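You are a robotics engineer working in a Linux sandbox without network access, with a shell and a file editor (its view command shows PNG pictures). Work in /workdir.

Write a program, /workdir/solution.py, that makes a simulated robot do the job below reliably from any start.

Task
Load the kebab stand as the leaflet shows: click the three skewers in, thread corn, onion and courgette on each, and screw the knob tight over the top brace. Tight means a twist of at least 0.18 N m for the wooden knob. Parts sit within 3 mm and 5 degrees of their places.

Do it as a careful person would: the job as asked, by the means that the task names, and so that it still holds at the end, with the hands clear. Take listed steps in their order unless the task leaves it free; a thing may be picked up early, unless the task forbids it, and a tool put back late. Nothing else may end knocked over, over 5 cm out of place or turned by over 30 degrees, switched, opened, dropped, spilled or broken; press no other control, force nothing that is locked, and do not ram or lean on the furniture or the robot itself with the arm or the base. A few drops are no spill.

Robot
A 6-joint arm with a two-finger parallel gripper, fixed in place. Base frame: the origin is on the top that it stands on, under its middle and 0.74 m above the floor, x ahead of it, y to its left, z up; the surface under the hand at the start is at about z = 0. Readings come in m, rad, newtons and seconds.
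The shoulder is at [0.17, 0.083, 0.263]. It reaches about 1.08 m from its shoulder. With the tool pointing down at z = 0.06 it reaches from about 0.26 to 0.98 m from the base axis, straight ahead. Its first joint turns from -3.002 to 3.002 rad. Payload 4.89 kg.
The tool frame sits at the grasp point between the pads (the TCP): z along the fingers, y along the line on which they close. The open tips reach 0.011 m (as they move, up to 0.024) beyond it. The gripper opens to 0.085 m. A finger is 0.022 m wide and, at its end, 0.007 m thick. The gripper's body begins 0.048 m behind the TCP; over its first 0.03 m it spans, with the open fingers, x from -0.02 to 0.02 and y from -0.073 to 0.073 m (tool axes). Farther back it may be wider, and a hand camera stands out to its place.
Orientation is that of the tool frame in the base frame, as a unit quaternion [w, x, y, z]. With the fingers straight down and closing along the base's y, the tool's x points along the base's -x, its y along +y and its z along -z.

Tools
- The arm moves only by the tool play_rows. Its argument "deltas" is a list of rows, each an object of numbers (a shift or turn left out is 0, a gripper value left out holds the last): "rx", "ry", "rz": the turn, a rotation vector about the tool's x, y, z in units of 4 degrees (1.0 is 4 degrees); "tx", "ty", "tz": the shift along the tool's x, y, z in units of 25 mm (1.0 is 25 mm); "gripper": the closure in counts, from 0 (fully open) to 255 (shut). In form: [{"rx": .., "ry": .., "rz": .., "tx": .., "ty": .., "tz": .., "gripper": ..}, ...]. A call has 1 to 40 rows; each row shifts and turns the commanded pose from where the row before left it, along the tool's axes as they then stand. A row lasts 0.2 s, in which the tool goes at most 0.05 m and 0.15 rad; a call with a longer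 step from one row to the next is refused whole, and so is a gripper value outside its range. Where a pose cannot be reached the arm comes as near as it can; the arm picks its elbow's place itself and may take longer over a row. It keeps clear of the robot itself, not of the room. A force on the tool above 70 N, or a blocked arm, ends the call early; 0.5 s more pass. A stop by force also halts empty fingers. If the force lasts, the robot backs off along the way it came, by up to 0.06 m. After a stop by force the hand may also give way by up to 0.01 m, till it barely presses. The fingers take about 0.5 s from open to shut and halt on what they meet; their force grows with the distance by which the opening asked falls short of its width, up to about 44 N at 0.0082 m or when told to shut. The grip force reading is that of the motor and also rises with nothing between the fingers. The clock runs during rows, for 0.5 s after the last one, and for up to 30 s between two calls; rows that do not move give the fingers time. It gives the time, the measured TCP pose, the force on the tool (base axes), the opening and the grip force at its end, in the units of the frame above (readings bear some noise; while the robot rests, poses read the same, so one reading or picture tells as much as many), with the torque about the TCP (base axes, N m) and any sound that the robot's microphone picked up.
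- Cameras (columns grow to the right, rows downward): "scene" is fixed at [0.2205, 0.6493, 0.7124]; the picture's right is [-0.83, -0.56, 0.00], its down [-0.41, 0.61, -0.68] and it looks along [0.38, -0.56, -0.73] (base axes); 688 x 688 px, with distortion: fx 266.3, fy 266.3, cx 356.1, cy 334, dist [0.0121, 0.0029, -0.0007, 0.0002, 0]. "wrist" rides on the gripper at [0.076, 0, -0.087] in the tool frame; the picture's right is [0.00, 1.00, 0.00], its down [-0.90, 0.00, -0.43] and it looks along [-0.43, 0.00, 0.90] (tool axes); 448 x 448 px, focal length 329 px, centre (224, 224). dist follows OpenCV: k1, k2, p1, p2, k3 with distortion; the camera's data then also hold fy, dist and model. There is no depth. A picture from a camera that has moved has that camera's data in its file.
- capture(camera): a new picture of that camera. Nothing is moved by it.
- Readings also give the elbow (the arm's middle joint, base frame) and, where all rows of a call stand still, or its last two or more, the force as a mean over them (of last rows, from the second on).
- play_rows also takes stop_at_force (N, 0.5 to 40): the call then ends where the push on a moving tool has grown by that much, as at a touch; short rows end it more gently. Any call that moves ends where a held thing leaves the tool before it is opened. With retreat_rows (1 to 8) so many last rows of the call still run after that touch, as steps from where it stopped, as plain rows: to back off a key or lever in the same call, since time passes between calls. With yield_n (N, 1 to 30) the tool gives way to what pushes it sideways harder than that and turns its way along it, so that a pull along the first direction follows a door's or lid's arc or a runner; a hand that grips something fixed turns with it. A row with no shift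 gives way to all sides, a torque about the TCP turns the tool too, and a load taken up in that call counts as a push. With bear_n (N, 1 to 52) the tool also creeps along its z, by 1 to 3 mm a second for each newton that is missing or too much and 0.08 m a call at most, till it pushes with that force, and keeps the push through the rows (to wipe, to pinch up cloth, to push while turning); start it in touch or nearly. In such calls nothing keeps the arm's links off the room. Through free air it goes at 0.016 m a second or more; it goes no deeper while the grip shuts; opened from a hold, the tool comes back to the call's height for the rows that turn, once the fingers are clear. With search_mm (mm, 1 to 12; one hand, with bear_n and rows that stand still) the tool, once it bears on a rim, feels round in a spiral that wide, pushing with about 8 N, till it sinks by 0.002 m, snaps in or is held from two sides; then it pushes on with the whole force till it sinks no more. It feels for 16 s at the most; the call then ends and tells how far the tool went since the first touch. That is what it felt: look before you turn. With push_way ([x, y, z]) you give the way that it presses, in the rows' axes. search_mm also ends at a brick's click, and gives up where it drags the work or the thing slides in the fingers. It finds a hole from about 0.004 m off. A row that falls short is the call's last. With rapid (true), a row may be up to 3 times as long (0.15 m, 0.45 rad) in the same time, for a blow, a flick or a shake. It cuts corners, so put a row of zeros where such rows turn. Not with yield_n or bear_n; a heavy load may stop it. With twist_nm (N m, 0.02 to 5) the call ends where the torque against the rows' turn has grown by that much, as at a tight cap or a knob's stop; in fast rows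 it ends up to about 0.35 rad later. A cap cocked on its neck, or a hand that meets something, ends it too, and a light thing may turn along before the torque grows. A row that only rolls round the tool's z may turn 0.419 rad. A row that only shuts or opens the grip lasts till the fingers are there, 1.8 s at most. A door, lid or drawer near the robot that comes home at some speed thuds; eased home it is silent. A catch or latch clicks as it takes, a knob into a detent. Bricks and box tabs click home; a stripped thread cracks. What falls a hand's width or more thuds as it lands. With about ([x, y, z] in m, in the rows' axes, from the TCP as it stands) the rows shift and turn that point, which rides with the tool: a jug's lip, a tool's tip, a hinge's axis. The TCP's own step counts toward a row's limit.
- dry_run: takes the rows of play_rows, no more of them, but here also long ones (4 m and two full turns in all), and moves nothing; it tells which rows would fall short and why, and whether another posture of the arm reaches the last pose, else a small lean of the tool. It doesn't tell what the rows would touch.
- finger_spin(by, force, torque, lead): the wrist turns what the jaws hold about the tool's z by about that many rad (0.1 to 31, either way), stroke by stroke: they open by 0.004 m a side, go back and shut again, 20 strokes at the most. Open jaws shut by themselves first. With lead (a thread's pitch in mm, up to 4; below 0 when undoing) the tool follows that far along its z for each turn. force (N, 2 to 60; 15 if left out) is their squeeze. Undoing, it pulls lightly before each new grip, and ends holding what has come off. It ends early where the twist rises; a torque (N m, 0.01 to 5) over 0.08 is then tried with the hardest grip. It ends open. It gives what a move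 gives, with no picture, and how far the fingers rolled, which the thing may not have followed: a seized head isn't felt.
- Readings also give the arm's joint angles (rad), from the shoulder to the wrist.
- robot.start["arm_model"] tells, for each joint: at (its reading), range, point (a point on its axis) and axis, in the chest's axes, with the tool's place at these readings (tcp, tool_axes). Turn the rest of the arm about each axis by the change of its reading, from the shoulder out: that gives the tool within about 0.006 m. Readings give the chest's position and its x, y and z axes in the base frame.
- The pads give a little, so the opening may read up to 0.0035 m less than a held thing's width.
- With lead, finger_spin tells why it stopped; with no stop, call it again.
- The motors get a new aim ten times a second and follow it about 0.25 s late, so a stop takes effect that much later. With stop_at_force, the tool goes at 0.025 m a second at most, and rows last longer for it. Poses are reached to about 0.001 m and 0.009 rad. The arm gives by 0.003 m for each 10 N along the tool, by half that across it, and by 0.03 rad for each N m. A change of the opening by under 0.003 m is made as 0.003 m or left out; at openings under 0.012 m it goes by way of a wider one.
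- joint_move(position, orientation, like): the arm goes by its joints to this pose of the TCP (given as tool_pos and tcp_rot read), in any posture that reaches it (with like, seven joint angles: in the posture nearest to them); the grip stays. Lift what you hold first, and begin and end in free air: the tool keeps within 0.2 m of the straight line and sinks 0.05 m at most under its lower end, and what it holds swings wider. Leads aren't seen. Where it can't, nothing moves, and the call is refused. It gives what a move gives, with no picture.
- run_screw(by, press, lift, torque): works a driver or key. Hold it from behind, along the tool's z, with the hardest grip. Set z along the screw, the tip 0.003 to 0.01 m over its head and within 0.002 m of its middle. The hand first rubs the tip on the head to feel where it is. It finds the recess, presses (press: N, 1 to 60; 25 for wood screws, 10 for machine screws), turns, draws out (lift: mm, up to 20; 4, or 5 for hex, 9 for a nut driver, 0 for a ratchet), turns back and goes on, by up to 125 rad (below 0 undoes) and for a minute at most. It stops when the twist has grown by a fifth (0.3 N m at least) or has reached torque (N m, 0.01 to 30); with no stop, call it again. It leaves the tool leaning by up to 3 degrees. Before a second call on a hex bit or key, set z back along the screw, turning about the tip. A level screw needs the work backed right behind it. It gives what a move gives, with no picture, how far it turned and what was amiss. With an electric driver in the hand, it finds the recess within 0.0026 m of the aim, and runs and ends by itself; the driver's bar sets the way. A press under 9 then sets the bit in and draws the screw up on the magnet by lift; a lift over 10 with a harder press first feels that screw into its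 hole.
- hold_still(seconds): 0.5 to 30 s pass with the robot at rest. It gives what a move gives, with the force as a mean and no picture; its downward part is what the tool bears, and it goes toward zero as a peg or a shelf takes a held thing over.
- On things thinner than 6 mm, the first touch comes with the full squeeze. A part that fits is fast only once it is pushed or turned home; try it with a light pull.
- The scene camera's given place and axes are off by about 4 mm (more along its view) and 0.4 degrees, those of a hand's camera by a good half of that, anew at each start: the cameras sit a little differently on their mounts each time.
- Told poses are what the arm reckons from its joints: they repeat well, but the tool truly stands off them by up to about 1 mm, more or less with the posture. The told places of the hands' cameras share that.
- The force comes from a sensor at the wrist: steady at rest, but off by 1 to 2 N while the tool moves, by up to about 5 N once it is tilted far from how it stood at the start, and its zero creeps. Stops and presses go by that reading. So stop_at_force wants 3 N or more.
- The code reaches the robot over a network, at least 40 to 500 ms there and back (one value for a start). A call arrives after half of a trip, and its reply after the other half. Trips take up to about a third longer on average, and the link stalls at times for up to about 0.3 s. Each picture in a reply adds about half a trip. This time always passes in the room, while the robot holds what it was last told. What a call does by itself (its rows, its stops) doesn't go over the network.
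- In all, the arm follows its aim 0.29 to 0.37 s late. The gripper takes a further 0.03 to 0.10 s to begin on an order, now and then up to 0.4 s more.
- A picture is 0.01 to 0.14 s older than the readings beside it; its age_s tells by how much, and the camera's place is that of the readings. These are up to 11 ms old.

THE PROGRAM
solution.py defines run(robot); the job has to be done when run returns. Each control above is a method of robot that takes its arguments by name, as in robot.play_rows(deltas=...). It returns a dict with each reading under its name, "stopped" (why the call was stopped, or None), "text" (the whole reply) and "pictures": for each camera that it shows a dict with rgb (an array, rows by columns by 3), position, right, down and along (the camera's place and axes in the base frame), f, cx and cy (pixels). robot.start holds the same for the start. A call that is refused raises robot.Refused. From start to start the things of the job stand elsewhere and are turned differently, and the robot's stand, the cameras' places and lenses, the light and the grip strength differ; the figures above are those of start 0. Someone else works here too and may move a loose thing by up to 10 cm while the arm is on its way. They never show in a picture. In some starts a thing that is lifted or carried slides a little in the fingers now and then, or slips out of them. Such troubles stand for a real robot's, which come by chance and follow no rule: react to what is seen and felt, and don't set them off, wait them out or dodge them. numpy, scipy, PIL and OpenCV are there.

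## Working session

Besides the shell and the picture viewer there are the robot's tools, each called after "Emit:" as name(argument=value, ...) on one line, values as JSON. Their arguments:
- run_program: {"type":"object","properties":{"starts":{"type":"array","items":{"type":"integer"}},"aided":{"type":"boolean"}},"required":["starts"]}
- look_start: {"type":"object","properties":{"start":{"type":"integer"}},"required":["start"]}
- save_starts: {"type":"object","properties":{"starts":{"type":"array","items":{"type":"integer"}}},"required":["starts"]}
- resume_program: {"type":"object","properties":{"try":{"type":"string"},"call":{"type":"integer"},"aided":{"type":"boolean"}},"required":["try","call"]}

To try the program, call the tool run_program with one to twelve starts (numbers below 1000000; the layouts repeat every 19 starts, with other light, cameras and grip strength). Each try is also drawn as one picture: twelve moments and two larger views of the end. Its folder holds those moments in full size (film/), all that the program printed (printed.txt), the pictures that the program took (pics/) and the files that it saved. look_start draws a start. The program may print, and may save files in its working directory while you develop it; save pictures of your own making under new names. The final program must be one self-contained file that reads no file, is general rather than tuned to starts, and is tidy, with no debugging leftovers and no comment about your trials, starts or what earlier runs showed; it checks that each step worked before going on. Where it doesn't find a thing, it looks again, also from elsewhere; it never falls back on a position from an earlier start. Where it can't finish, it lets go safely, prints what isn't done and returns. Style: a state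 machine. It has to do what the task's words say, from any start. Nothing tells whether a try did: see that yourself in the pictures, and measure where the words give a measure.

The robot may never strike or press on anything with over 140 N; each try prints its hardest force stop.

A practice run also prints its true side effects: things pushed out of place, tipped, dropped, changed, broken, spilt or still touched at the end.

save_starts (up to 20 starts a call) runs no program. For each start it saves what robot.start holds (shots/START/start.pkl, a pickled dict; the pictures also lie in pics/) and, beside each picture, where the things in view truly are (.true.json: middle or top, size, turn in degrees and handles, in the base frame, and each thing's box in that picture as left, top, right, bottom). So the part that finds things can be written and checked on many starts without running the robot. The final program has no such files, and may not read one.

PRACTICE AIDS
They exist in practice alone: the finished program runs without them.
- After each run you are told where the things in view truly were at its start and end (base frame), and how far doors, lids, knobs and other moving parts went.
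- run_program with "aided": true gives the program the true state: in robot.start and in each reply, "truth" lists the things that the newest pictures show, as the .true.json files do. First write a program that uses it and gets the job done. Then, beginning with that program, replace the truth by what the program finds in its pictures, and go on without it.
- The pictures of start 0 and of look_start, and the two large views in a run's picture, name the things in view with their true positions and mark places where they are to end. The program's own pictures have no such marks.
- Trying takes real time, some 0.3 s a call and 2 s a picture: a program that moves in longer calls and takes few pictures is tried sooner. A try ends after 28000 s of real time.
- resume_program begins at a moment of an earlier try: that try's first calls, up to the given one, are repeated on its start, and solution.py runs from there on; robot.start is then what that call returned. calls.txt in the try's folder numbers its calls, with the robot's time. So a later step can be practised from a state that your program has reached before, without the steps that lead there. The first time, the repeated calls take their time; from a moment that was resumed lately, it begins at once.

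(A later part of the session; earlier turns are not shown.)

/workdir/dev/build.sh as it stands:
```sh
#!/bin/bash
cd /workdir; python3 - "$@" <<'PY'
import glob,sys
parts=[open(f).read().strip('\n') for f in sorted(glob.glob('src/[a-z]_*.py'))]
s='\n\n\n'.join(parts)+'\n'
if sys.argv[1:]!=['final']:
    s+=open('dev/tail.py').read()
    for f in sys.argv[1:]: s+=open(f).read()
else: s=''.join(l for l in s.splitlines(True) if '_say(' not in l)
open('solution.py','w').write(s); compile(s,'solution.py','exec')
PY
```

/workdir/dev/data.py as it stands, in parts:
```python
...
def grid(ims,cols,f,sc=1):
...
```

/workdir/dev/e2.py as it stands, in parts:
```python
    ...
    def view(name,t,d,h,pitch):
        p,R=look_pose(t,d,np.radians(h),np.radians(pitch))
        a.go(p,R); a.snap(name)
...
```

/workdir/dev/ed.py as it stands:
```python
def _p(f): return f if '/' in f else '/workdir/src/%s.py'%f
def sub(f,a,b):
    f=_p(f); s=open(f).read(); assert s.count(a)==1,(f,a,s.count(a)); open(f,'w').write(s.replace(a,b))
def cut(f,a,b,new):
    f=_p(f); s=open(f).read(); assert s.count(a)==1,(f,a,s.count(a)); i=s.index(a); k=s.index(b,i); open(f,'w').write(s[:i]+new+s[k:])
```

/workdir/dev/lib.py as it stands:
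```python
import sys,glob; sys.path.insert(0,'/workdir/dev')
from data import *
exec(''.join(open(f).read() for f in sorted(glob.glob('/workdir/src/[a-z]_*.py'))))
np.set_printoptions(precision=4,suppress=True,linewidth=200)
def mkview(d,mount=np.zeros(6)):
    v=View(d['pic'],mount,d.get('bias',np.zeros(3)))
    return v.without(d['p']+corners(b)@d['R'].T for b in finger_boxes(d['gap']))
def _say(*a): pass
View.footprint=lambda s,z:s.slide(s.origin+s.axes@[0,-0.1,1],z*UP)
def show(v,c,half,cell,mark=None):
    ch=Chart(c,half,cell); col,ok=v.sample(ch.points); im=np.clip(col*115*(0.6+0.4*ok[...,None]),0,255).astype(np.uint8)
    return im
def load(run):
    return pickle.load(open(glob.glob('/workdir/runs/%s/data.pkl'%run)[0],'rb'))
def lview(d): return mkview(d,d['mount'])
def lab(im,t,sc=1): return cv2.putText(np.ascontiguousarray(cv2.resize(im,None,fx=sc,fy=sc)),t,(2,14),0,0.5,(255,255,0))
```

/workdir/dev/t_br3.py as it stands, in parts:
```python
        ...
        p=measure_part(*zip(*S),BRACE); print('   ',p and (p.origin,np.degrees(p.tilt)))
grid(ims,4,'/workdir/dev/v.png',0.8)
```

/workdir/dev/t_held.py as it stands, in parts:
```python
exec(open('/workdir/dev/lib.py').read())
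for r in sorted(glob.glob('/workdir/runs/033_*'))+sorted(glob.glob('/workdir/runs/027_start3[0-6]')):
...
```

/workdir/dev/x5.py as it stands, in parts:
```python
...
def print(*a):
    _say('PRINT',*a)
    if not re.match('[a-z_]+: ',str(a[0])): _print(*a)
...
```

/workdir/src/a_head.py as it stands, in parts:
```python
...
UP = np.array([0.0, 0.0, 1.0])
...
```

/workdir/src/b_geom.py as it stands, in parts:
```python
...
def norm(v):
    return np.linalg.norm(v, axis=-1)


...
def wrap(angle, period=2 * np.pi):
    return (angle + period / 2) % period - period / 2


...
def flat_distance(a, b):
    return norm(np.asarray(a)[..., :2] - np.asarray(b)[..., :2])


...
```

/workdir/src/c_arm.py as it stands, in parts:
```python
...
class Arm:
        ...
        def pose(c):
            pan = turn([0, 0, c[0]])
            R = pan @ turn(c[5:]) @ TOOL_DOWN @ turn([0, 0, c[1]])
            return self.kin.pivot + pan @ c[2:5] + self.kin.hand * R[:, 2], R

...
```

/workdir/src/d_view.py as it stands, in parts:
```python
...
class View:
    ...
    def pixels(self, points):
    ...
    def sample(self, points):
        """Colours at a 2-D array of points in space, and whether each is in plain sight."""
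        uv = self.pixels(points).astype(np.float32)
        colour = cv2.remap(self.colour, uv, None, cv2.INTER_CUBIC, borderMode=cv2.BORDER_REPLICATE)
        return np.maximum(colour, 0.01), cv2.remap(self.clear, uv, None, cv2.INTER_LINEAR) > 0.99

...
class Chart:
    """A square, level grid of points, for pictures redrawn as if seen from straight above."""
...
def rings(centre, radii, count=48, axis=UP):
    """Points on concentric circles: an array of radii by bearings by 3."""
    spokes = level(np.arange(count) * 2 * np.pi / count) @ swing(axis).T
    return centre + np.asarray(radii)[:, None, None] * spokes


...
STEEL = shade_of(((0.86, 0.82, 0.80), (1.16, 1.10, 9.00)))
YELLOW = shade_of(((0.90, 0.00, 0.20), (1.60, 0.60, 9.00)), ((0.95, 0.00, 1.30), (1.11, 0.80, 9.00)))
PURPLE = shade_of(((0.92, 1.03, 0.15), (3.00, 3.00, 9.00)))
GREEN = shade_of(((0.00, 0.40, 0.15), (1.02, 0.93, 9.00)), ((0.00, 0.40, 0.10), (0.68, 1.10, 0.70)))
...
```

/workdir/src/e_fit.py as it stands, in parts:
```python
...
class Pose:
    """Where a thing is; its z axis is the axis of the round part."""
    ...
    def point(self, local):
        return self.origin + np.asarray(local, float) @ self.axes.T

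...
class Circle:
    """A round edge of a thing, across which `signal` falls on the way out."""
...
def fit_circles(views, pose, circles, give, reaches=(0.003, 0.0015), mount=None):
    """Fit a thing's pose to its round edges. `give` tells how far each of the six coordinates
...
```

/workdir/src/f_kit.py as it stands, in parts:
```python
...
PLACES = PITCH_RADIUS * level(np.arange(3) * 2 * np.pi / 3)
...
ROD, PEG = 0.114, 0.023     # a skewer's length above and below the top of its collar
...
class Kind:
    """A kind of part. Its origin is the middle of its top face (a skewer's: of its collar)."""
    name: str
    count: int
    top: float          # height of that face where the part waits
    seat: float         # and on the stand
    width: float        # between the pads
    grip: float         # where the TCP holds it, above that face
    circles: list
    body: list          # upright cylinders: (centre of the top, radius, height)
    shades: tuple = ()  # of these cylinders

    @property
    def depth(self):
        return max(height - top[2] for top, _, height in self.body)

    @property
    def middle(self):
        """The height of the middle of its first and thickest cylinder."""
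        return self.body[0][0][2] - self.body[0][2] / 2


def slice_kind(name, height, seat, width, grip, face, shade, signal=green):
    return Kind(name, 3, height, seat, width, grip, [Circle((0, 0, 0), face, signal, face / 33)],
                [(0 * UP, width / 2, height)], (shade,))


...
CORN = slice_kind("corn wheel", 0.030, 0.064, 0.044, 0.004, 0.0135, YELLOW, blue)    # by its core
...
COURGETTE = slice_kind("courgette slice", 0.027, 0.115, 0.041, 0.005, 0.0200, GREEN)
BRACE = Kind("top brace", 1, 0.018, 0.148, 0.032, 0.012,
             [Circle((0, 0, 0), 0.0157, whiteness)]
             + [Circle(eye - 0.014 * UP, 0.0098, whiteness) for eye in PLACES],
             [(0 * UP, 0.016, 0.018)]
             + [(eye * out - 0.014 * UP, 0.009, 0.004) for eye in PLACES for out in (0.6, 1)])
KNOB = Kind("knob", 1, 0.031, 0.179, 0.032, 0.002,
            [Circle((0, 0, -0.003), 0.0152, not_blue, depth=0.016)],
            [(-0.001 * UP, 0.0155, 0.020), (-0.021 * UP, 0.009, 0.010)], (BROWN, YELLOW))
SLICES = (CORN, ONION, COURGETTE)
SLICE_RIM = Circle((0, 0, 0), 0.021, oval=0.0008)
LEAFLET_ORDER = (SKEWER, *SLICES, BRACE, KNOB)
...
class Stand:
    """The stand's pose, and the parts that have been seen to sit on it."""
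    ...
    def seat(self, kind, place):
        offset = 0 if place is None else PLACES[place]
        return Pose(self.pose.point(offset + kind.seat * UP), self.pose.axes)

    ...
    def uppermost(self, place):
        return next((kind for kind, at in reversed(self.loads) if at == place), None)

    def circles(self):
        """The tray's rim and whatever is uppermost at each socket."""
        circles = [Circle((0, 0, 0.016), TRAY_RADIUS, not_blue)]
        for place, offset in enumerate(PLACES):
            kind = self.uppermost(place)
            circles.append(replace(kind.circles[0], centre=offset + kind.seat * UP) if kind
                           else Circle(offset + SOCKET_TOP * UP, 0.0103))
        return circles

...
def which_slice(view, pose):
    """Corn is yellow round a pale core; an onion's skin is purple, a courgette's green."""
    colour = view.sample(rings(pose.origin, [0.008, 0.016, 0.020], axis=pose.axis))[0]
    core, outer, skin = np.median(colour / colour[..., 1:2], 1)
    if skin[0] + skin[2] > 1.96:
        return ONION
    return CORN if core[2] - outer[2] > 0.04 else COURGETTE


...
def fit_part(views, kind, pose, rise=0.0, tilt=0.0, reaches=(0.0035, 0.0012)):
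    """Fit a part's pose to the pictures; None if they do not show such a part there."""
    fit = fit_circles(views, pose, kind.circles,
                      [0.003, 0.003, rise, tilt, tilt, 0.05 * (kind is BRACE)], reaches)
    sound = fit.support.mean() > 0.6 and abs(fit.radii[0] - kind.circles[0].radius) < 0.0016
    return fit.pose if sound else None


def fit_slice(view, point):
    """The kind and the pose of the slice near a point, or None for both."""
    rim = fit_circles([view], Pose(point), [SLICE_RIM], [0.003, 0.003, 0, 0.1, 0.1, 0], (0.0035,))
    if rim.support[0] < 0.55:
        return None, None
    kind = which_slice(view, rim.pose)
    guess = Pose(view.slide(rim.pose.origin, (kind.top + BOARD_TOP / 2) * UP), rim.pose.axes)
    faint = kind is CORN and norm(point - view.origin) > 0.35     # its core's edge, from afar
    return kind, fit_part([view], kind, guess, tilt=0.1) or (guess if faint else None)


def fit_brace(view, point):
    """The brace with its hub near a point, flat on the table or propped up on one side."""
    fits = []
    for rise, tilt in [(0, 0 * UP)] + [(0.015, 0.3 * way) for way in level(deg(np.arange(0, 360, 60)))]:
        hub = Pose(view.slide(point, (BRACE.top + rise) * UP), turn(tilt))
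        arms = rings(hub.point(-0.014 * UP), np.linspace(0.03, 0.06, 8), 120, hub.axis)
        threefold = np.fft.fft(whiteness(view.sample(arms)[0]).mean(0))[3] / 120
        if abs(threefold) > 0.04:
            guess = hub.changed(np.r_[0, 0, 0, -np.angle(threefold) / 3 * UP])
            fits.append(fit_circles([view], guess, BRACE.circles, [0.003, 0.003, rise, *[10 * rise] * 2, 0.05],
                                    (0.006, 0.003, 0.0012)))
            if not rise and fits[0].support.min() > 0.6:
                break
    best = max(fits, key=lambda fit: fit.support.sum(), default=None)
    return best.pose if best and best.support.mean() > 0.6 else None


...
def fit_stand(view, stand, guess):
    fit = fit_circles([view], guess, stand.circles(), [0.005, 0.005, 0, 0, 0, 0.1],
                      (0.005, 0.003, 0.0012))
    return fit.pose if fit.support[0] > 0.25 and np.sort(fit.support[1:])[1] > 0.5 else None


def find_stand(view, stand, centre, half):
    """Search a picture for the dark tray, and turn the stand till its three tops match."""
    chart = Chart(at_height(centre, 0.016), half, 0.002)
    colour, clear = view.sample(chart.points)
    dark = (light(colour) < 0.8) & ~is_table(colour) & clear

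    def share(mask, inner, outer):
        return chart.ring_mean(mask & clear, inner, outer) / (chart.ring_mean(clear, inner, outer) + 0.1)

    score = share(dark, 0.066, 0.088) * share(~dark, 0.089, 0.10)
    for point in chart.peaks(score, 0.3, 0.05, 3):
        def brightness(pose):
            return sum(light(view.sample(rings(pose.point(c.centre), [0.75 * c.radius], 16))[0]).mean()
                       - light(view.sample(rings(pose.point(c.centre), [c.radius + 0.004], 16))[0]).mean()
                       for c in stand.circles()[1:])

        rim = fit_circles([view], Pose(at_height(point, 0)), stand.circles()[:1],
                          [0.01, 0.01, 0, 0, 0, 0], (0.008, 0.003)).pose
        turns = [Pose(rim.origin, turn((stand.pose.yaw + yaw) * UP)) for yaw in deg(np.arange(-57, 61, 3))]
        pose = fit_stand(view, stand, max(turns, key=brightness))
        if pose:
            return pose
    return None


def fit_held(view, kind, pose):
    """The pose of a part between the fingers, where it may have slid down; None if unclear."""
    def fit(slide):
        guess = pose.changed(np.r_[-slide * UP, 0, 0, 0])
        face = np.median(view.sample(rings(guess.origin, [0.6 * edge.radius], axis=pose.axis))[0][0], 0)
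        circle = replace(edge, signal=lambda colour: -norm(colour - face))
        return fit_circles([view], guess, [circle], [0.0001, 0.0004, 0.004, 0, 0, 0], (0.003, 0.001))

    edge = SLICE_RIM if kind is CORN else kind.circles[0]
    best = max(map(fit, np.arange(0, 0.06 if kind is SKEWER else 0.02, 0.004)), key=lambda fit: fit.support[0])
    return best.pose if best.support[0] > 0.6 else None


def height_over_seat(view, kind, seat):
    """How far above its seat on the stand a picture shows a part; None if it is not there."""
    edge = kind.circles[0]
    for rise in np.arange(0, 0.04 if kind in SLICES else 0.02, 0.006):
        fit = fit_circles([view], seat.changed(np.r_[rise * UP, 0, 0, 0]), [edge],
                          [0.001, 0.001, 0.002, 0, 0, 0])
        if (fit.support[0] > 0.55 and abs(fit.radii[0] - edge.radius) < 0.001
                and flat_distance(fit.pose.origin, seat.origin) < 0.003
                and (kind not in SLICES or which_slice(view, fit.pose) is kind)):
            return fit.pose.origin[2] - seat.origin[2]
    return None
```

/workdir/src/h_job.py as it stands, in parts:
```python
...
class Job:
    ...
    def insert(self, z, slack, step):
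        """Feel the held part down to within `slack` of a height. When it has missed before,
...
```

View /workdir/runs/036_start58/film.png

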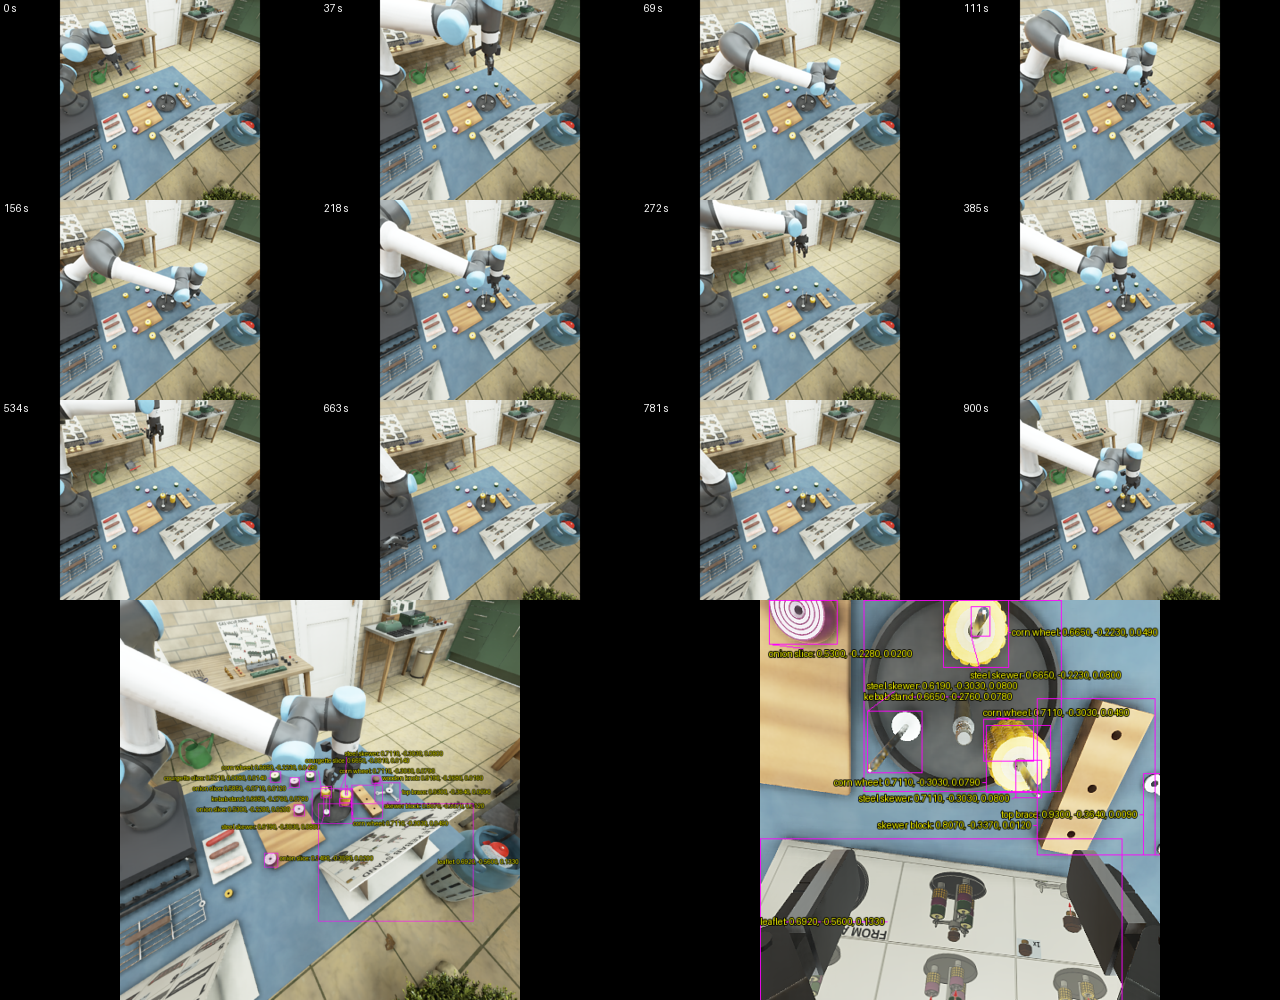

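```bash
cd /workdir && ls runs/036_start58/pics/*.png | xargs -n1 basename | cut -c1-3 | tr '\n' ' ' | cut -c1-420; cat dev/data.py | head -40; cat runs/036_start58/pics/033_wrist.json; sed -n 136,152p runs/036_start58/calls.txt
```

```text
000 000 006 009 013 017 021 025 029 033 036 040 044 050 061 068 077 081 086 096 104 112 115 121 130 138 146 149 155 164 169 175 178 181 187 193 196 199 203 206 210 213 216 219 223 226 229 233 236 239 242 246 249 252 255 259 264 273 278 283 286 290 295 298 301 307 315 321 326 329 334 337 341 344 347 350 353 357 360 363 366 369 372 378 383 388 391 394 398 401 404 407 410 414 417 422 427 430 433 437 440 443 446 449 452 
import pickle,glob,numpy as np,cv2
def load_all():
    out={}
    for f in sorted(glob.glob('/workdir/runs/011_start*/data.pkl'))+['/workdir/runs/009_start9/data.pkl']:
        out[int(f.split('start')[1].split('/')[0])]=pickle.load(open(f,'rb'))
    return dict(sorted(out.items()))
def things(d):
    t=d['truth']; return t['things'] if isinstance(t,dict) else t
def grid(ims,cols,f,sc=1):
    ims=[np.ascontiguousarray(i) for i in ims]
    h=max(i.shape[0] for i in ims); w=max(i.shape[1] for i in ims)
    ims=[cv2.copyMakeBorder(i if i.ndim==3 else cv2.cvtColor(i,cv2.COLOR_GRAY2RGB),0,h-i.shape[0],0,w-i.shape[1],0) for i in ims]
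    while len(ims)%cols: ims.append(ims[0]*0)
    m=np.vstack([np.hstack(ims[i:i+cols]) for i in range(0,len(ims),cols)])
    if sc!=1: m=cv2.resize(m,None,fx=sc,fy=sc,interpolation=cv2.INTER_AREA if sc<1 else cv2.INTER_CUBIC)
    cv2.imwrite(f,m[...,::-1])
{"position": [0.7031, -0.2465, 0.3017], "right": [0.6496, -0.7603, -0.0], "down": [-0.6867, -0.5867, 0.4293], "along": [-0.3264, -0.2788, -0.9031], "f": 329.1, "cx": 224.0, "cy": 224.0, "age_s": 0.027}136 207.5 s dry_run
137 209.1 s play_rows
138 210.1 s joint_move
139 214.9 s play_rows
140 215.1 s capture
141 216.5 s play_rows
142 218.1 s play_rows
143 218.4 s dry_run
144 220.2 s play_rows
145 220.4 s capture
146 220.9 s dry_run
147 223.6 s play_rows
148 223.8 s capture
149 224.3 s dry_run
150 226.9 s play_rows
151 227.1 s capture
152 228.6 s play_rows
```

```bash
cd /workdir && cat > dev/raw.py <<'EOF'
import sys; sys.path.insert(0,'/workdir/dev')
from data import *
# usage: raw.py cols scale RUN i,j,k
ims=[]
for i in sys.argv[4].split(','):
    im=cv2.imread('/workdir/runs/%s/pics/%03d_wrist.png'%(sys.argv[3],int(i)))[...,::-1].copy()
    ims.append(cv2.putText(im,i,(2,14),0,0.5,(255,255,0)))
grid(ims,int(sys.argv[1]),'/workdir/dev/v.png',float(sys.argv[2]))
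EOF
python3 dev/raw.py 3 1 036_start58 175,178,181,187,290,298
```

```text
(no output)
```

View /workdir/dev/v.png

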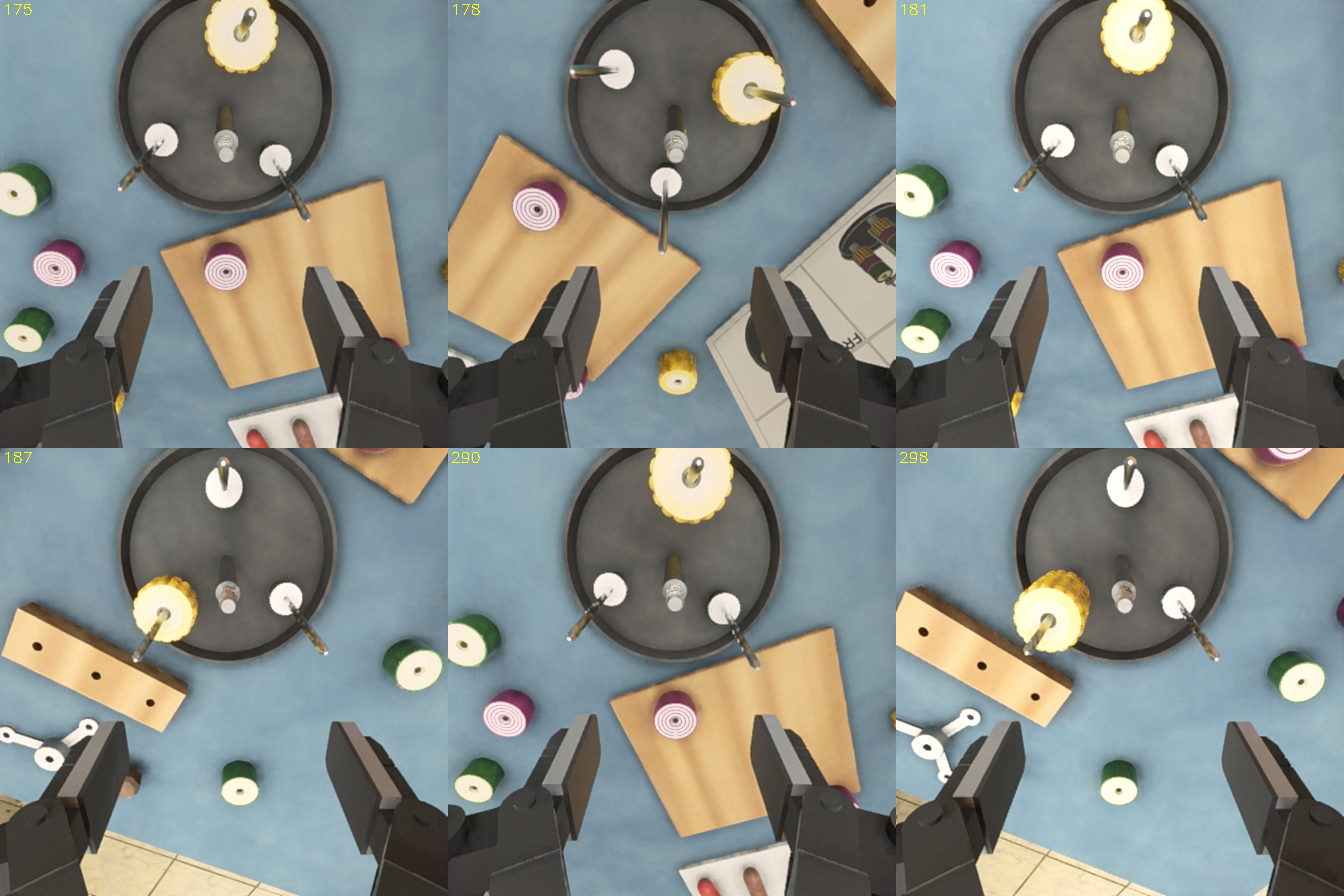

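```bash
cd /workdir && cat > dev/corn1.py <<'EOF'
exec(open('/workdir/dev/lib.py').read())
import os
KN={k.name:k for k in LEAFLET_ORDER}
seen=set(); out=[]
for f in sorted(glob.glob('/workdir/runs/0*_start*/data.pkl'))[::-1]:
    st=int(f.split('start')[1].split('/')[0])
    if st in seen: continue
    try: L=pickle.load(open(f,'rb'))['log']
    except Exception: continue
    V=[d for d in L if d.get('tag')=='verify' and d.get('stand') and d['stand'][2]]
    if len(V)<8: continue
    seen.add(st); out.append((st,f.split('/')[3],V))
    row=[]
    for d in V:
        k,pl=d['stand'][2][-1]
        if k!='corn wheel': continue
        v=lview(d); S=Stand(Pose(*d['stand'][:2])); seat=S.seat(CORN,pl)
        c=np.median(v.sample(rings(seat.origin,[0.008,0.016,0.020]))[0],1)
        row.append(np.r_[c[0,2]-c[1,2],c[0,2]/c[0,1]-c[1,2]/c[1,1],(v.rgb/v.colour)[100,100,1],c[0,1]*(v.rgb/v.colour)[100,100,1]])
    if row: print(st,np.min(row,0).round(2),np.max(row,0).round(2))
pickle.dump(out,open('/tmp/verifies.pkl','wb'))
EOF
python3 dev/corn1.py 2>&1 | sort -k2 | head -60
```

```text
  row.append(np.r_[c[0,2]-c[1,2],c[0,2]/c[0,1]-c[1,2]/c[1,1],(v.rgb/v.colour)[100,100,1],c[0,1]*(v.rgb/v.colour)[100,100,1]])
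/workdir/dev/corn1.py:19: RuntimeWarning: invalid value encountered in divide
5 [  0.17   0.11 138.77 226.62] [  0.36   0.24 157.47 254.85]
4 [  0.18   0.06 162.69 241.31] [  1.04   0.29 177.69 254.57]
1 [  0.18   0.13 118.15 179.2 ] [  0.33   0.24 121.37 194.68]
46 [  0.18   0.13 134.49 191.64] [  0.38   0.26 149.78 230.97]
14 [  0.18   0.13 147.97 220.73] [  0.41   0.3  160.39 224.83]
32 [  0.22   0.15 131.59 213.38] [  0.39   0.25 160.54 231.03]
50 [  0.22   0.15 148.94 209.4 ] [  0.36   0.27 152.29 236.22]
0 [  0.23   0.14 141.85 209.88] [  0.4    0.29 149.39 253.88]
35 [  0.23   0.16 138.75 226.12] [  0.4    0.25 166.84 247.24]
41 [  0.27   0.16 117.49 212.29] [  0.4    0.27 142.54 222.4 ]
40 [  0.28   0.17 150.35 248.46] [  0.46   0.3  160.49 254.11]
49 [  0.28   0.19 129.04 203.66] [  0.35   0.23 150.32 233.11]
31 [  0.3    0.19 125.14 201.42] [  0.4    0.28 132.72 226.76]
30 [  0.31   0.19 145.46 225.9 ] [  0.41   0.29 153.45 247.15]
48 [  0.31   0.21 105.67 180.19] [  0.43   0.27 124.4  202.5 ]
10 [  0.31   0.21 127.61 216.53] [  0.46   0.31 135.55 229.54]
2 [  0.33   0.2  131.63 195.64] [  0.42   0.26 134.22 229.63]
6 [  0.35   0.23 114.17 193.35] [  0.42   0.29 131.67 221.35]
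34 [  0.37   0.21 124.38 215.93] [  0.49   0.3  147.33 254.73]
39 [  0.37   0.22 124.8  215.15] [  0.48   0.32 136.72 222.64]
12 [  0.37   0.24 117.35 192.22] [  0.51   0.33 124.68 217.43]
43 [  0.38   0.22 117.98 205.95] [  0.5    0.31 131.61 222.41]
28 [  0.38   0.24 128.12 210.39] [  0.5    0.3  131.88 227.34]
38 [  0.4    0.24 141.26 228.3 ] [  0.47   0.33 153.53 254.05]
17 [  0.41   0.25 119.25 206.64] [  0.57   0.34 145.63 245.14]
37 [  0.42   0.25 122.77 204.98] [  0.48   0.31 140.58 240.27]
7 [  0.42   0.27 138.43 227.38] [  0.55   0.32 159.57 254.91]
45 [  0.43   0.25 106.28 211.83] [  0.57   0.3  138.31 230.43]
52 [  0.43   0.27 129.2  222.73] [  0.63   0.39 142.37 236.99]
51 [  0.43   0.28 111.29 169.89] [  0.5    0.33 123.79 205.13]
8 [  0.46   0.26 118.05 218.26] [  0.64   0.35 137.56 228.35]
3 [  0.48   0.31  96.35 171.39] [  0.61   0.34 111.55 215.05]
```

```bash
cd /workdir && dev/build.sh && python3 dev/smoke.py
```

```text
smoke ok
```

Emit:
run_program(starts=[58,61], aided=true)

```text
start 58: the program ran to its end; ended at 880 s after 569 calls; force stops 0; side effects: none; picture: runs/037_start58/film.png
truly, at the start (base frame, m): kebab stand middle [0.665, -0.276, 0.078], turned 180.0 degrees; corn wheel middle [0.45, -0.36, 0.023], turned 45.0 degrees; corn wheel middle [0.393, -0.018, 0.015], turned 108.0 degrees; corn wheel middle [0.433, -0.459, 0.015], turned -114.0 degrees; onion slice middle [0.53, -0.228, 0.02], turned 162.0 degrees; onion slice middle [0.585, -0.071, 0.012], turned -67.0 degrees; onion slice middle [0.349, -0.359, 0.02], turned -162.0 degrees; courgette slice middle [0.521, 0.008, 0.014], turned -142.0 degrees; courgette slice middle [0.867, -0.153, 0.014], turned 59.0 degrees; courgette slice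 middle [0.665, -0.081, 0.014], turned -24.0 degrees; top brace middle [0.93, -0.364, 0.009], turned 4.0 degrees; steel skewer middle [0.811, -0.281, 0.078], turned 177.0 degrees; steel skewer middle [0.808, -0.335, 0.078], turned 177.0 degrees; steel skewer middle [0.804, -0.39, 0.078], turned 177.0 degrees; wooden knob middle [0.919, -0.268, 0.016], turned -121.0 degrees; chorizo sausage middle [0.218, -0.175, 0.02], turned -85.0 degrees
truly, at the end (base frame, m): kebab stand middle [0.665, -0.276, 0.078], turned 180.0 degrees; corn wheel middle [0.711, -0.303, 0.049], turned -122.0 degrees; corn wheel middle [0.711, -0.303, 0.079], turned -92.0 degrees; corn wheel middle [0.665, -0.223, 0.049], turned 169.0 degrees; onion slice middle [0.53, -0.228, 0.02], turned 162.0 degrees; onion slice middle [0.585, -0.071, 0.012], turned -67.0 degrees; onion slice middle [0.349, -0.359, 0.02], turned -162.0 degrees; courgette slice middle [0.521, 0.008, 0.014], turned -142.0 degrees; courgette slice middle [0.867, -0.153, 0.014], turned 59.0 degrees; courgette slice middle [0.665, -0.081, 0.014], turned -24.0 degrees; top brace middle [0.93, -0.364, 0.009], turned 4.0 degrees; steel skewer middle [0.665, -0.223, 0.08], turned 106.0 degrees; steel skewer middle [0.711, -0.303, 0.08], turned 25.0 degrees; steel skewer middle [0.619, -0.302, 0.08], turned -95.0 degrees; wooden knob middle [0.919, -0.268, 0.016], turned -121.0 degrees; skewer block middle [0.807, -0.336, 0.012], turned 176.0 degrees
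verify: the corn wheel does not sit in its place
survey: no corn wheel was found
survey: no corn wheel was found
examine: a close look did not show the corn wheel
survey: no corn wheel was found
survey: no corn wheel was found
survey: no corn wheel was found
Not done: corn wheel, onion slice, onion slice, onion slice, courgette slice, courgette slice, courgette slice, top brace, knob
loads 5

start 61: the program ran to its end; ended at 913 s after 452 calls; force stops 0; side effects: none; picture: runs/037_start61/film.png
truly, at the start (base frame, m): kebab stand middle [0.713, -0.129, 0.078], turned -72.0 degrees; corn wheel middle [0.682, -0.294, 0.015], turned -105.0 degrees; corn wheel middle [0.28, -0.432, 0.015], turned 134.0 degrees; corn wheel middle [0.366, -0.321, 0.023], turned 29.0 degrees; onion slice middle [0.353, -0.457, 0.012], turned -82.0 degrees; onion slice middle [0.387, -0.202, 0.02], turned -42.0 degrees; onion slice middle [0.608, -0.384, 0.012], turned 71.0 degrees; courgette slice middle [0.459, -0.148, 0.022], turned 176.0 degrees; courgette slice middle [0.687, -0.418, 0.014], turned 24.0 degrees; courgette slice middle [0.469, -0.428, 0.014], turned -84.0 degrees; top brace middle [0.921, -0.206, 0.009], turned 156.0 degrees; steel skewer middle [0.761, -0.293, 0.078], turned -171.0 degrees; steel skewer middle [0.77, -0.347, 0.078], turned -171.0 degrees; steel skewer middle [0.779, -0.402, 0.078], turned -171.0 degrees; wooden knob middle [0.895, -0.399, 0.016], turned 61.0 degrees; knurled nut middle [0.14, -0.385, 0.008], turned -180.0 degrees
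truly, at the end (base frame, m): kebab stand middle [0.715, -0.129, 0.078], turned -71.0 degrees; corn wheel middle [0.664, -0.146, 0.049], turned -49.0 degrees; corn wheel middle [0.755, -0.164, 0.049], turned -25.0 degrees; corn wheel middle [0.726, -0.076, 0.049], turned -28.0 degrees; onion slice middle [0.665, -0.146, 0.076], turned -8.0 degrees; onion slice middle [0.755, -0.164, 0.076], turned 135.0 degrees; onion slice middle [0.725, -0.077, 0.076], turned 6.0 degrees; courgette slice middle [0.755, -0.164, 0.102], turned -25.0 degrees; courgette slice middle [0.664, -0.146, 0.102], turned 126.0 degrees; courgette slice middle [0.726, -0.077, 0.102], turned -97.0 degrees; top brace middle [0.718, -0.116, 0.138], turned 167.0 degrees; steel skewer middle [0.725, -0.077, 0.08], turned 108.0 degrees; steel skewer middle [0.755, -0.164, 0.08], turned 7.0 degrees; steel skewer middle [0.665, -0.146, 0.08], turned -84.0 degrees; wooden knob middle [0.715, -0.129, 0.163], turned -158.0 degrees; skewer block middle [0.771, -0.347, 0.012], turned -171.0 degrees
The stand is loaded; the knob was tightened to 0.34 N m.
loads 14
```

```bash
cd /workdir && python3 dev/corn1.py 2>&1 | grep "^58\|^61"; cat > /tmp/c2.py <<'EOF'
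exec(open('/workdir/dev/lib.py').read())
D=pickle.load(open('/tmp/verifies.pkl','rb')); KN={k.name:k for k in LEAFLET_ORDER}
ims=[]
for st,run,V in D:
    if st not in(58,4,3,1): continue
    n={}
    for d in V:
        k,pl=d['stand'][2][-1]
        if KN[k] not in SLICES: continue
        n[k]=n.get(k,0)+1
        if n[k]>(3 if k[2]=='r' else 1): continue
        v=lview(d); S=Stand(Pose(*d['stand'][:2])); seat=S.seat(KN[k],pl)
        ch=Chart(seat.origin,0.03,0.0003); uv=v.pixels(ch.points).astype(np.float32)
        ims.append(lab(np.uint8(np.clip(cv2.remap(v.rgb,uv,None,cv2.INTER_CUBIC),0,255)),'%d'%st))
grid(ims,6,'/workdir/dev/v.png',1)
EOF
python3 /tmp/c2.py
```

```text
61 [  0.49   0.3  116.26 190.23] [  0.58   0.38 125.73 208.64]
58 [  0.07   0.05 144.14 222.83] [  0.23   0.17 163.48 251.6 ]
```

View /workdir/dev/v.png

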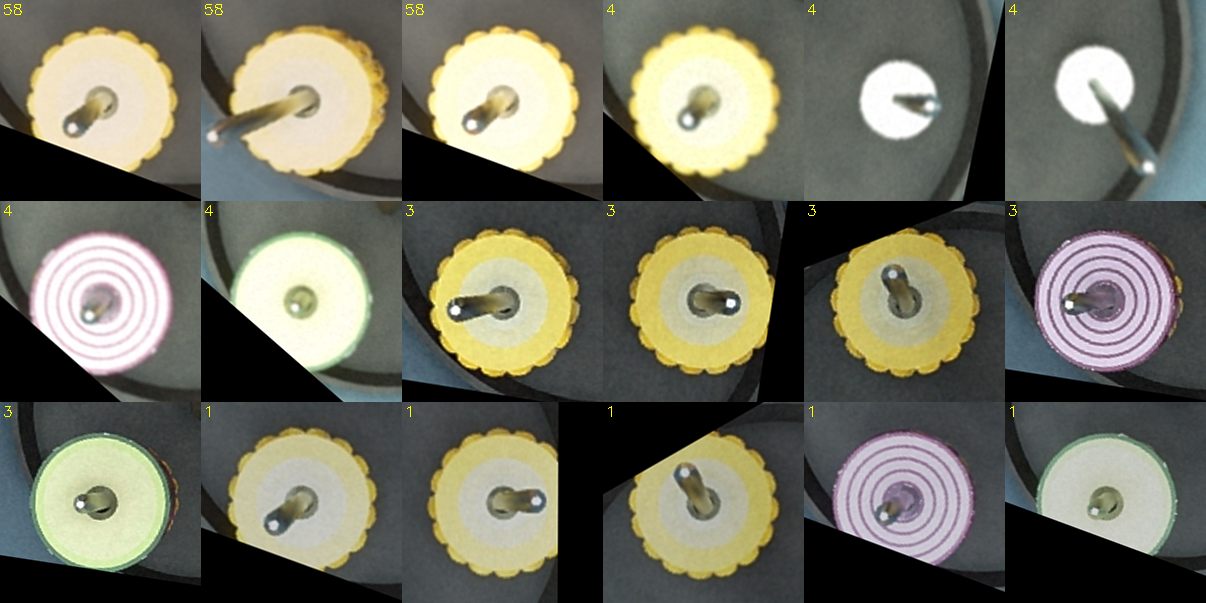

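```bash
cd /workdir && cat > /tmp/c3.py <<'EOF'
exec(open('/workdir/dev/lib.py').read())
D=pickle.load(open('/tmp/verifies.pkl','rb')); KN={k.name:k for k in LEAFLET_ORDER}
opts={'core':CORN.circles[0],'rim':SLICE_RIM,'g213':Circle((0,0,0),0.0213,green,0.0008),'light':Circle((0,0,0),0.021,light,0.0006),'gb':Circle((0,0,0),0.021,lambda c:c[...,1:].mean(-1),0.0006)}
R={k:[] for k in opts}; F={k:[] for k in SLICES}
for st,run,V in D:
    for d in V:
        v=lview(d); S=Stand(Pose(*d['stand'][:2])); S.loads=[(KN[k],p) for k,p in d['stand'][2]]
        if S.loads[-1][0] not in SLICES: continue
        for pl in range(3):
            K=S.uppermost(pl)
            if K not in SLICES: continue
            seat=S.seat(K,pl)
            T=[t for t in d['truth'] or [] if t['name']==K.name and norm(np.array(t['centre'])-seat.point([0,0,-K.depth/2]))<0.004]
            if not T: continue
            col,ok=v.sample(rings(seat.origin,[0.008,0.016,0.020,0.0212]))
            col=np.where(ok[...,None],col,np.nan); c=np.nanmedian(col/col[...,1:2],1); b=np.nanmedian(col,1)
            F[K].append(np.r_[st,c[2,0]+c[2,2],c[0,2]-c[1,2],c[2,0]-c[0,0],c[3,0]-c[0,0],c[2,0],c[3,0],c[2,0]-c[2,2],c[1,0],b[2,0]/b[1,0]])
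            if K is CORN:
                for k,o in opts.items():
                    f=fit_circles([v],seat,[o],[0.001,0.001,0.002,0,0,0])
                    R[k].append(np.r_[st,f.support[0],1e3*(f.radii[0]-o.radius),1e3*(f.pose.origin-seat.origin)[2],1e3*flat_distance(f.pose.origin,T[0]['centre'])])
for k,r in R.items():
    r=np.array(r); print(k,len(r)); print(np.percentile(r[:,1:],[0,2,50,98,100],axis=0).round(2).T)
for K,r in F.items():
    r=np.array(r); print(K.name,len(r)); print(np.nanpercentile(r[:,1:],[0,2,50,98,100],axis=0).round(2).T)
EOF
python3 /tmp/c3.py
```

```text
core 306
[[ 0.33  0.81  0.94  1.    1.  ]
 [-0.26 -0.01  0.08  0.23  0.53]
 [-1.28 -0.72  0.08  0.49  1.74]
 [ 0.09  0.17  0.64  1.56  2.06]]
rim 306
[[ 0.31  0.66  0.84  0.94  0.98]
 [-0.14 -0.05  0.31  1.12  1.28]
 [-0.66 -0.01  0.84  1.51  2.51]
 [ 0.04  0.13  0.67  1.74  2.12]]
g213 306
[[ 0.25  0.67  0.83  0.94  0.96]
 [-0.41 -0.28  0.05  0.89  1.17]
 [-0.9  -0.23  0.64  1.24  1.32]
 [ 0.04  0.14  0.69  1.78  2.33]]
light 306
[[ 0.3   0.62  0.84  0.92  0.96]
 [-0.2  -0.13  0.24  1.11  1.25]
 [-0.58 -0.01  0.85  1.51  1.94]
 [ 0.05  0.12  0.68  1.74  2.17]]
gb 306
[[ 0.25  0.63  0.84  0.92  0.95]
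 [-0.31 -0.25  0.1   1.06  1.15]
 [-0.58 -0.21  0.69  1.48  1.89]
 [ 0.06  0.16  0.77  2.04  2.56]]
corn wheel 306
[[ 1.5   1.55  1.63  1.76  1.84]
 [ 0.05  0.12  0.28  0.39  0.41]
 [-0.01 -0.    0.06  0.1   0.11]
 [ 0.    0.06  0.12  0.17  0.19]
 [ 0.94  0.99  1.06  1.11  1.12]
 [ 0.98  1.05  1.12  1.18  1.19]
 [ 0.1   0.24  0.5   0.66  0.69]
 [ 0.93  0.97  1.05  1.09  1.1 ]
 [ 0.94  0.99  1.01  1.04  1.06]]
onion slice 297
[[ 2.04  2.12  2.26  2.47  2.54]
 [-0.12 -0.05 -0.01  0.01  0.03]
 [-0.06  0.    0.1   0.23  0.27]
 [-0.01  0.07  0.2   0.4   0.48]
 [ 1.01  1.06  1.15  1.27  1.32]
 [ 1.06  1.11  1.25  1.44  1.53]
 [-0.07 -0.04  0.04  0.11  0.13]
 [ 1.    1.02  1.08  1.14  1.17]
 [ 0.63  0.69  0.86  0.99  1.05]]
courgette slice 195
[[ 1.37  1.42  1.58  1.7   1.74]
 [-0.08 -0.06 -0.02 -0.    0.01]
 [-0.28 -0.24 -0.18 -0.12 -0.09]
 [-0.27 -0.25 -0.19 -0.07 -0.02]
 [ 0.71  0.75  0.81  0.88  0.92]
 [ 0.74  0.75  0.81  0.92  0.99]
 [-0.03 -0.01  0.05  0.12  0.17]
 [ 0.95  0.96  0.98  1.03  1.04]
 [ 0.34  0.42  0.55  0.74  0.83]]
```

```bash
cd /workdir && cat > /tmp/c4.py <<'EOF'
exec(open('/workdir/dev/lib.py').read())
D=pickle.load(open('/tmp/verifies.pkl','rb')); KN={k.name:k for k in LEAFLET_ORDER}
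core=CORN.circles[0]
opts={'g214':Circle((0,0,0),0.0214,green,0.0008),'g214o4':Circle((0,0,0),0.0214,green,0.0004),'g214b':Circle((0,0,0),0.0214,green,0.0008,band=0.003),'gb':Circle((0,0,0),0.0212,lambda c:c[...,1:].mean(-1),0.0006),'blue':Circle((0,0,0),0.0208,blue,0.0005)}
R={k:[] for k in opts}
for st,run,V in D:
    for d in V:
        v=lview(d); S=Stand(Pose(*d['stand'][:2])); S.loads=[(KN[k],p) for k,p in d['stand'][2]]
        if sum(S.uppermost(p) is CORN for p in range(3))<2: continue
        CORN.circles=[core]; a=fit_stand(v,S,S.pose)
        if not a: print('core none',st); continue
        for k,o in opts.items():
            CORN.circles=[o]; b=fit_stand(v,S,S.pose)
            if not b: R[k].append([np.nan]*2); continue
            R[k].append([1e3*norm(a.point(PLACES)-b.point(PLACES)).max(),np.degrees(wrap(a.yaw-b.yaw))])
for k,r in R.items():
    r=np.array(r); print(k,len(r),np.isnan(r[:,0]).sum()); print(np.nanpercentile(r,[0,2,50,98,100],axis=0).round(2).T)
EOF
python3 /tmp/c4.py
```

```text
g214 103 0
[[ 0.02  0.07  0.26  0.74  1.01]
 [-0.55 -0.34  0.04  0.41  0.53]]
g214o4 103 0
[[ 0.03  0.06  0.28  0.79  1.  ]
 [-0.55 -0.33  0.05  0.54  0.61]]
g214b 103 0
[[ 0.04  0.06  0.23  0.77  0.95]
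 [-0.44 -0.29  0.02  0.35  0.45]]
gb 103 0
[[ 0.12  0.13  0.36  0.86  0.92]
 [-0.46 -0.32  0.09  0.52  0.55]]
blue 103 0
[[ 0.02  0.06  0.23  0.83  0.97]
 [-0.35 -0.23  0.02  0.49  0.52]]
```

```bash
cd /workdir && cat > /tmp/e.py <<'EOF'
import sys; sys.path.insert(0,'dev')
from ed import *
sub('f_kit','''    circles: list
    body: list ''','''    edges: list         # sets of circles to measure it by; a second serves where gloss hides the first
    body: list ''')
cut('f_kit','def slice_kind','BRACE = Kind','''def slice_kind(name, height, seat, width, grip, shade, *edges):
    return Kind(name, 3, height, seat, width, grip,
                [[Circle((0, 0, 0), radius, signal, radius / 30)] for radius, signal in edges],
                [(0 * UP, width / 2, height)], (shade,))


SKEWER = Kind("skewer", 3, 0.032, 0.034, 0.005, 0.072, [[Circle((0, 0, 0), 0.0129, blue)]],
              [(0 * UP, 0.0125, 0.008), (-0.008 * UP, 0.0035, PEG - 0.008), (ROD * UP, 0.0025, ROD)],
              (STEEL, STEEL, thin))
CORN = slice_kind("corn wheel", 0.030, 0.064, 0.044, 0.004, YELLOW, (0.0135, blue), (0.0215, green))
ONION = slice_kind("onion slice", 0.024, 0.088, 0.043, 0.008, PURPLE, (0.0202, green))
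COURGETTE = slice_kind("courgette slice", 0.027, 0.115, 0.041, 0.005, GREEN, (0.0200, green))
''')
sub('f_kit','''             [Circle((0, 0, 0), 0.0157, whiteness)]
             + [Circle(eye - 0.014 * UP, 0.0098, whiteness) for eye in PLACES],''','''             [[Circle((0, 0, 0), 0.0157, whiteness)]
              + [Circle(eye - 0.014 * UP, 0.0098, whiteness) for eye in PLACES]],''')
sub('f_kit','[Circle((0, 0, -0.003), 0.0152, not_blue, depth=0.016)],','[[Circle((0, 0, -0.003), 0.0152, not_blue, depth=0.016)]],')
sub('f_kit','    def circles(self):','    def circles(self, edge=0):')
sub('f_kit','replace(kind.circles[0], centre','replace(kind.edges[edge][0], centre')
sub('f_kit','return CORN if core[2] - outer[2] > 0.04 else COURGETTE','return CORN if core[2] - outer[2] + skin[0] - core[0] > -0.02 else COURGETTE')
cut('f_kit','    fit = fit_circles(views, pose, kind.circles,','def fit_slice','''    for circles in kind.edges:
        fit = fit_circles(views, pose, circles,
                          [0.003, 0.003, rise, tilt, tilt, 0.05 * (kind is BRACE)], reaches)
        if fit.support.mean() > 0.6 and abs(fit.radii[0] - circles[0].radius) < 0.0016:
            return fit.pose
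    return None


''')
sub('f_kit','''    faint = kind is CORN and norm(point - view.origin) > 0.35     # its core's edge, from afar
    return kind, fit_part([view], kind, guess, tilt=0.1) or (guess if faint else None)''','''    return kind, fit_part([view], kind, guess, tilt=0.1)''')
sub('f_kit','''fit_circles([view], guess, BRACE.circles, [0.003, 0.003, rise, *[10 * rise] * 2, 0.05],
                                    (0.006, 0.003, 0.0012)))''','''fit_circles([view], guess, BRACE.edges[0],
                                    [0.003, 0.003, rise, *[10 * rise] * 2, 0.05], (0.006, 0.003, 0.0012)))''')
cut('f_kit','    fit = fit_circles([view], guess, stand.circles(), [0.005','def find_stand','''    for edge in (0, -1):
        fit = fit_circles([view], guess, stand.circles(edge), [0.005, 0.005, 0, 0, 0, 0.1],
                          (0.005, 0.003, 0.0012))
        if fit.support[0] > 0.25 and np.sort(fit.support[1:])[1] > 0.5:
            return fit.pose
    return None


''')
sub('f_kit','for c in stand.circles()[1:])','for c in stand.circles(-1)[1:])')
sub('f_kit','edge = SLICE_RIM if kind is CORN else kind.circles[0]','edge = SLICE_RIM if kind is CORN else kind.edges[0][0]')
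sub('f_kit','''    edge = kind.circles[0]
    for rise in np.arange(0, 0.04 if kind in SLICES else 0.02, 0.006):''','''    rises = np.arange(0, 0.04 if kind in SLICES else 0.02, 0.006)
    for rise, (edge, *_) in itertools.product(rises, kind.edges):''')
EOF
python3 /tmp/e.py; grep -n "\.circles" src/*; cat > /tmp/c5.py <<'EOF'
exec(open('/workdir/dev/lib.py').read())
D=pickle.load(open('/tmp/verifies.pkl','rb')); KN={k.name:k for k in LEAFLET_ORDER}; TN={'skewer':'steel skewer','knob':'wooden knob'}
R={}
for st,run,V in D:
    for d in V:
        v=lview(d); S=Stand(Pose(*d['stand'][:2])); S.loads=[(KN[k],p) for k,p in d['stand'][2]]
        S.pose=fit_stand(v,S,S.pose) or print('nofit',run) or S.pose
        K,pl=S.loads[-1]; seat=S.seat(K,pl)
        T=[t for t in d['truth'] or [] if t['name']==TN.get(K.name,K.name) and norm((np.array(t['centre'])-seat.point([0,0,0.0455 if K is SKEWER else -K.depth/2]))*[K is not BRACE,K is not BRACE,1])<0.004]
        h=height_over_seat(v,K,seat)
        if not T:
            if h is not None and h<0.004: print('false?',run,K.name,h)
            continue
        if h is None or h>0.004: print('miss',run,K.name,h)
        for i,(o,*_) in enumerate(K.edges):
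            f=fit_circles([v],seat,[o],[0.001,0.001,0.002,0,0,0])
            R.setdefault((K.name,i),[]).append(np.r_[f.support[0],1e3*(f.radii[0]-o.radius),1e3*(f.pose.origin-seat.origin)[2],1e3*flat_distance(f.pose.origin,seat.origin)])
for k,r in R.items():
    r=np.array(r); print(k,len(r)); print(np.percentile(r,[0,2,50,98,100],axis=0).round(2).T)
EOF
python3 /tmp/c5.py
```

```text
src/f_kit.py:236:        fit = fit_circles([view], guess, stand.circles(edge), [0.005, 0.005, 0, 0, 0, 0.1],
src/f_kit.py:257:                       for c in stand.circles(-1)[1:])
src/f_kit.py:259:        rim = fit_circles([view], Pose(at_height(point, 0)), stand.circles()[:1],
src/h_job.py:56:        fit = fit_circles(views, self.stand.pose, self.stand.circles(), [0.01, 0.01, 0, 0, 0, 0.1],
src/h_job.py:157:        fit = fit_circles([self.past_load(self.capture())], self.stand.pose, self.stand.circles(),
miss 037_start58 corn wheel 0.025547455111438966
miss 033_start43 knob 0.005894101674712993
nofit 023_start3
nofit 023_start0
('skewer', 0) 102
[[ 0.89  0.89  0.91  0.95  0.97]
 [-0.22 -0.2  -0.08  0.13  0.27]
 [-0.5  -0.33 -0.    0.13  0.16]
 [ 0.08  0.11  0.23  0.41  0.51]]
('corn wheel', 0) 104
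[[ 0.31  0.37  0.95  1.    1.  ]
 [-0.28 -0.08  0.07  0.16  0.17]
 [-0.5  -0.37  0.13  0.31  0.34]
 [ 0.03  0.04  0.16  0.88  1.4 ]]
('corn wheel', 1) 104
[[ 0.48  0.64  0.78  0.92  0.96]
 [-0.59 -0.18  0.53  0.7   0.95]
 [ 0.06  0.15  0.81  1.04  1.04]
 [ 0.06  0.11  0.45  1.23  1.61]]
('onion slice', 0) 99
[[ 0.8   0.83  0.9   0.98  0.98]
 [-0.38 -0.37 -0.24  0.5   0.68]
 [-0.68 -0.63 -0.06  0.94  1.48]
 [ 0.05  0.05  0.44  1.21  1.43]]
('courgette slice', 0) 98
[[ 0.6   0.67  0.9   0.98  1.  ]
 [-0.47 -0.44  0.07  0.82  0.87]
 [-1.1  -0.54  0.56  1.63  1.9 ]
 [ 0.06  0.15  0.74  1.75  1.84]]
('top brace', 0) 30
[[ 0.95  0.96  0.98  1.    1.  ]
 [-0.38 -0.36 -0.24 -0.08 -0.08]
 [-0.73 -0.67 -0.17  0.42  0.42]
 [ 0.12  0.13  0.48  1.1   1.13]]
('knob', 0) 28
[[0.55 0.6  0.72 0.82 0.83]
 [0.16 0.19 0.34 0.6  0.69]
 [0.57 0.61 1.24 2.11 2.33]
 [0.16 0.16 0.37 0.83 0.84]]
```

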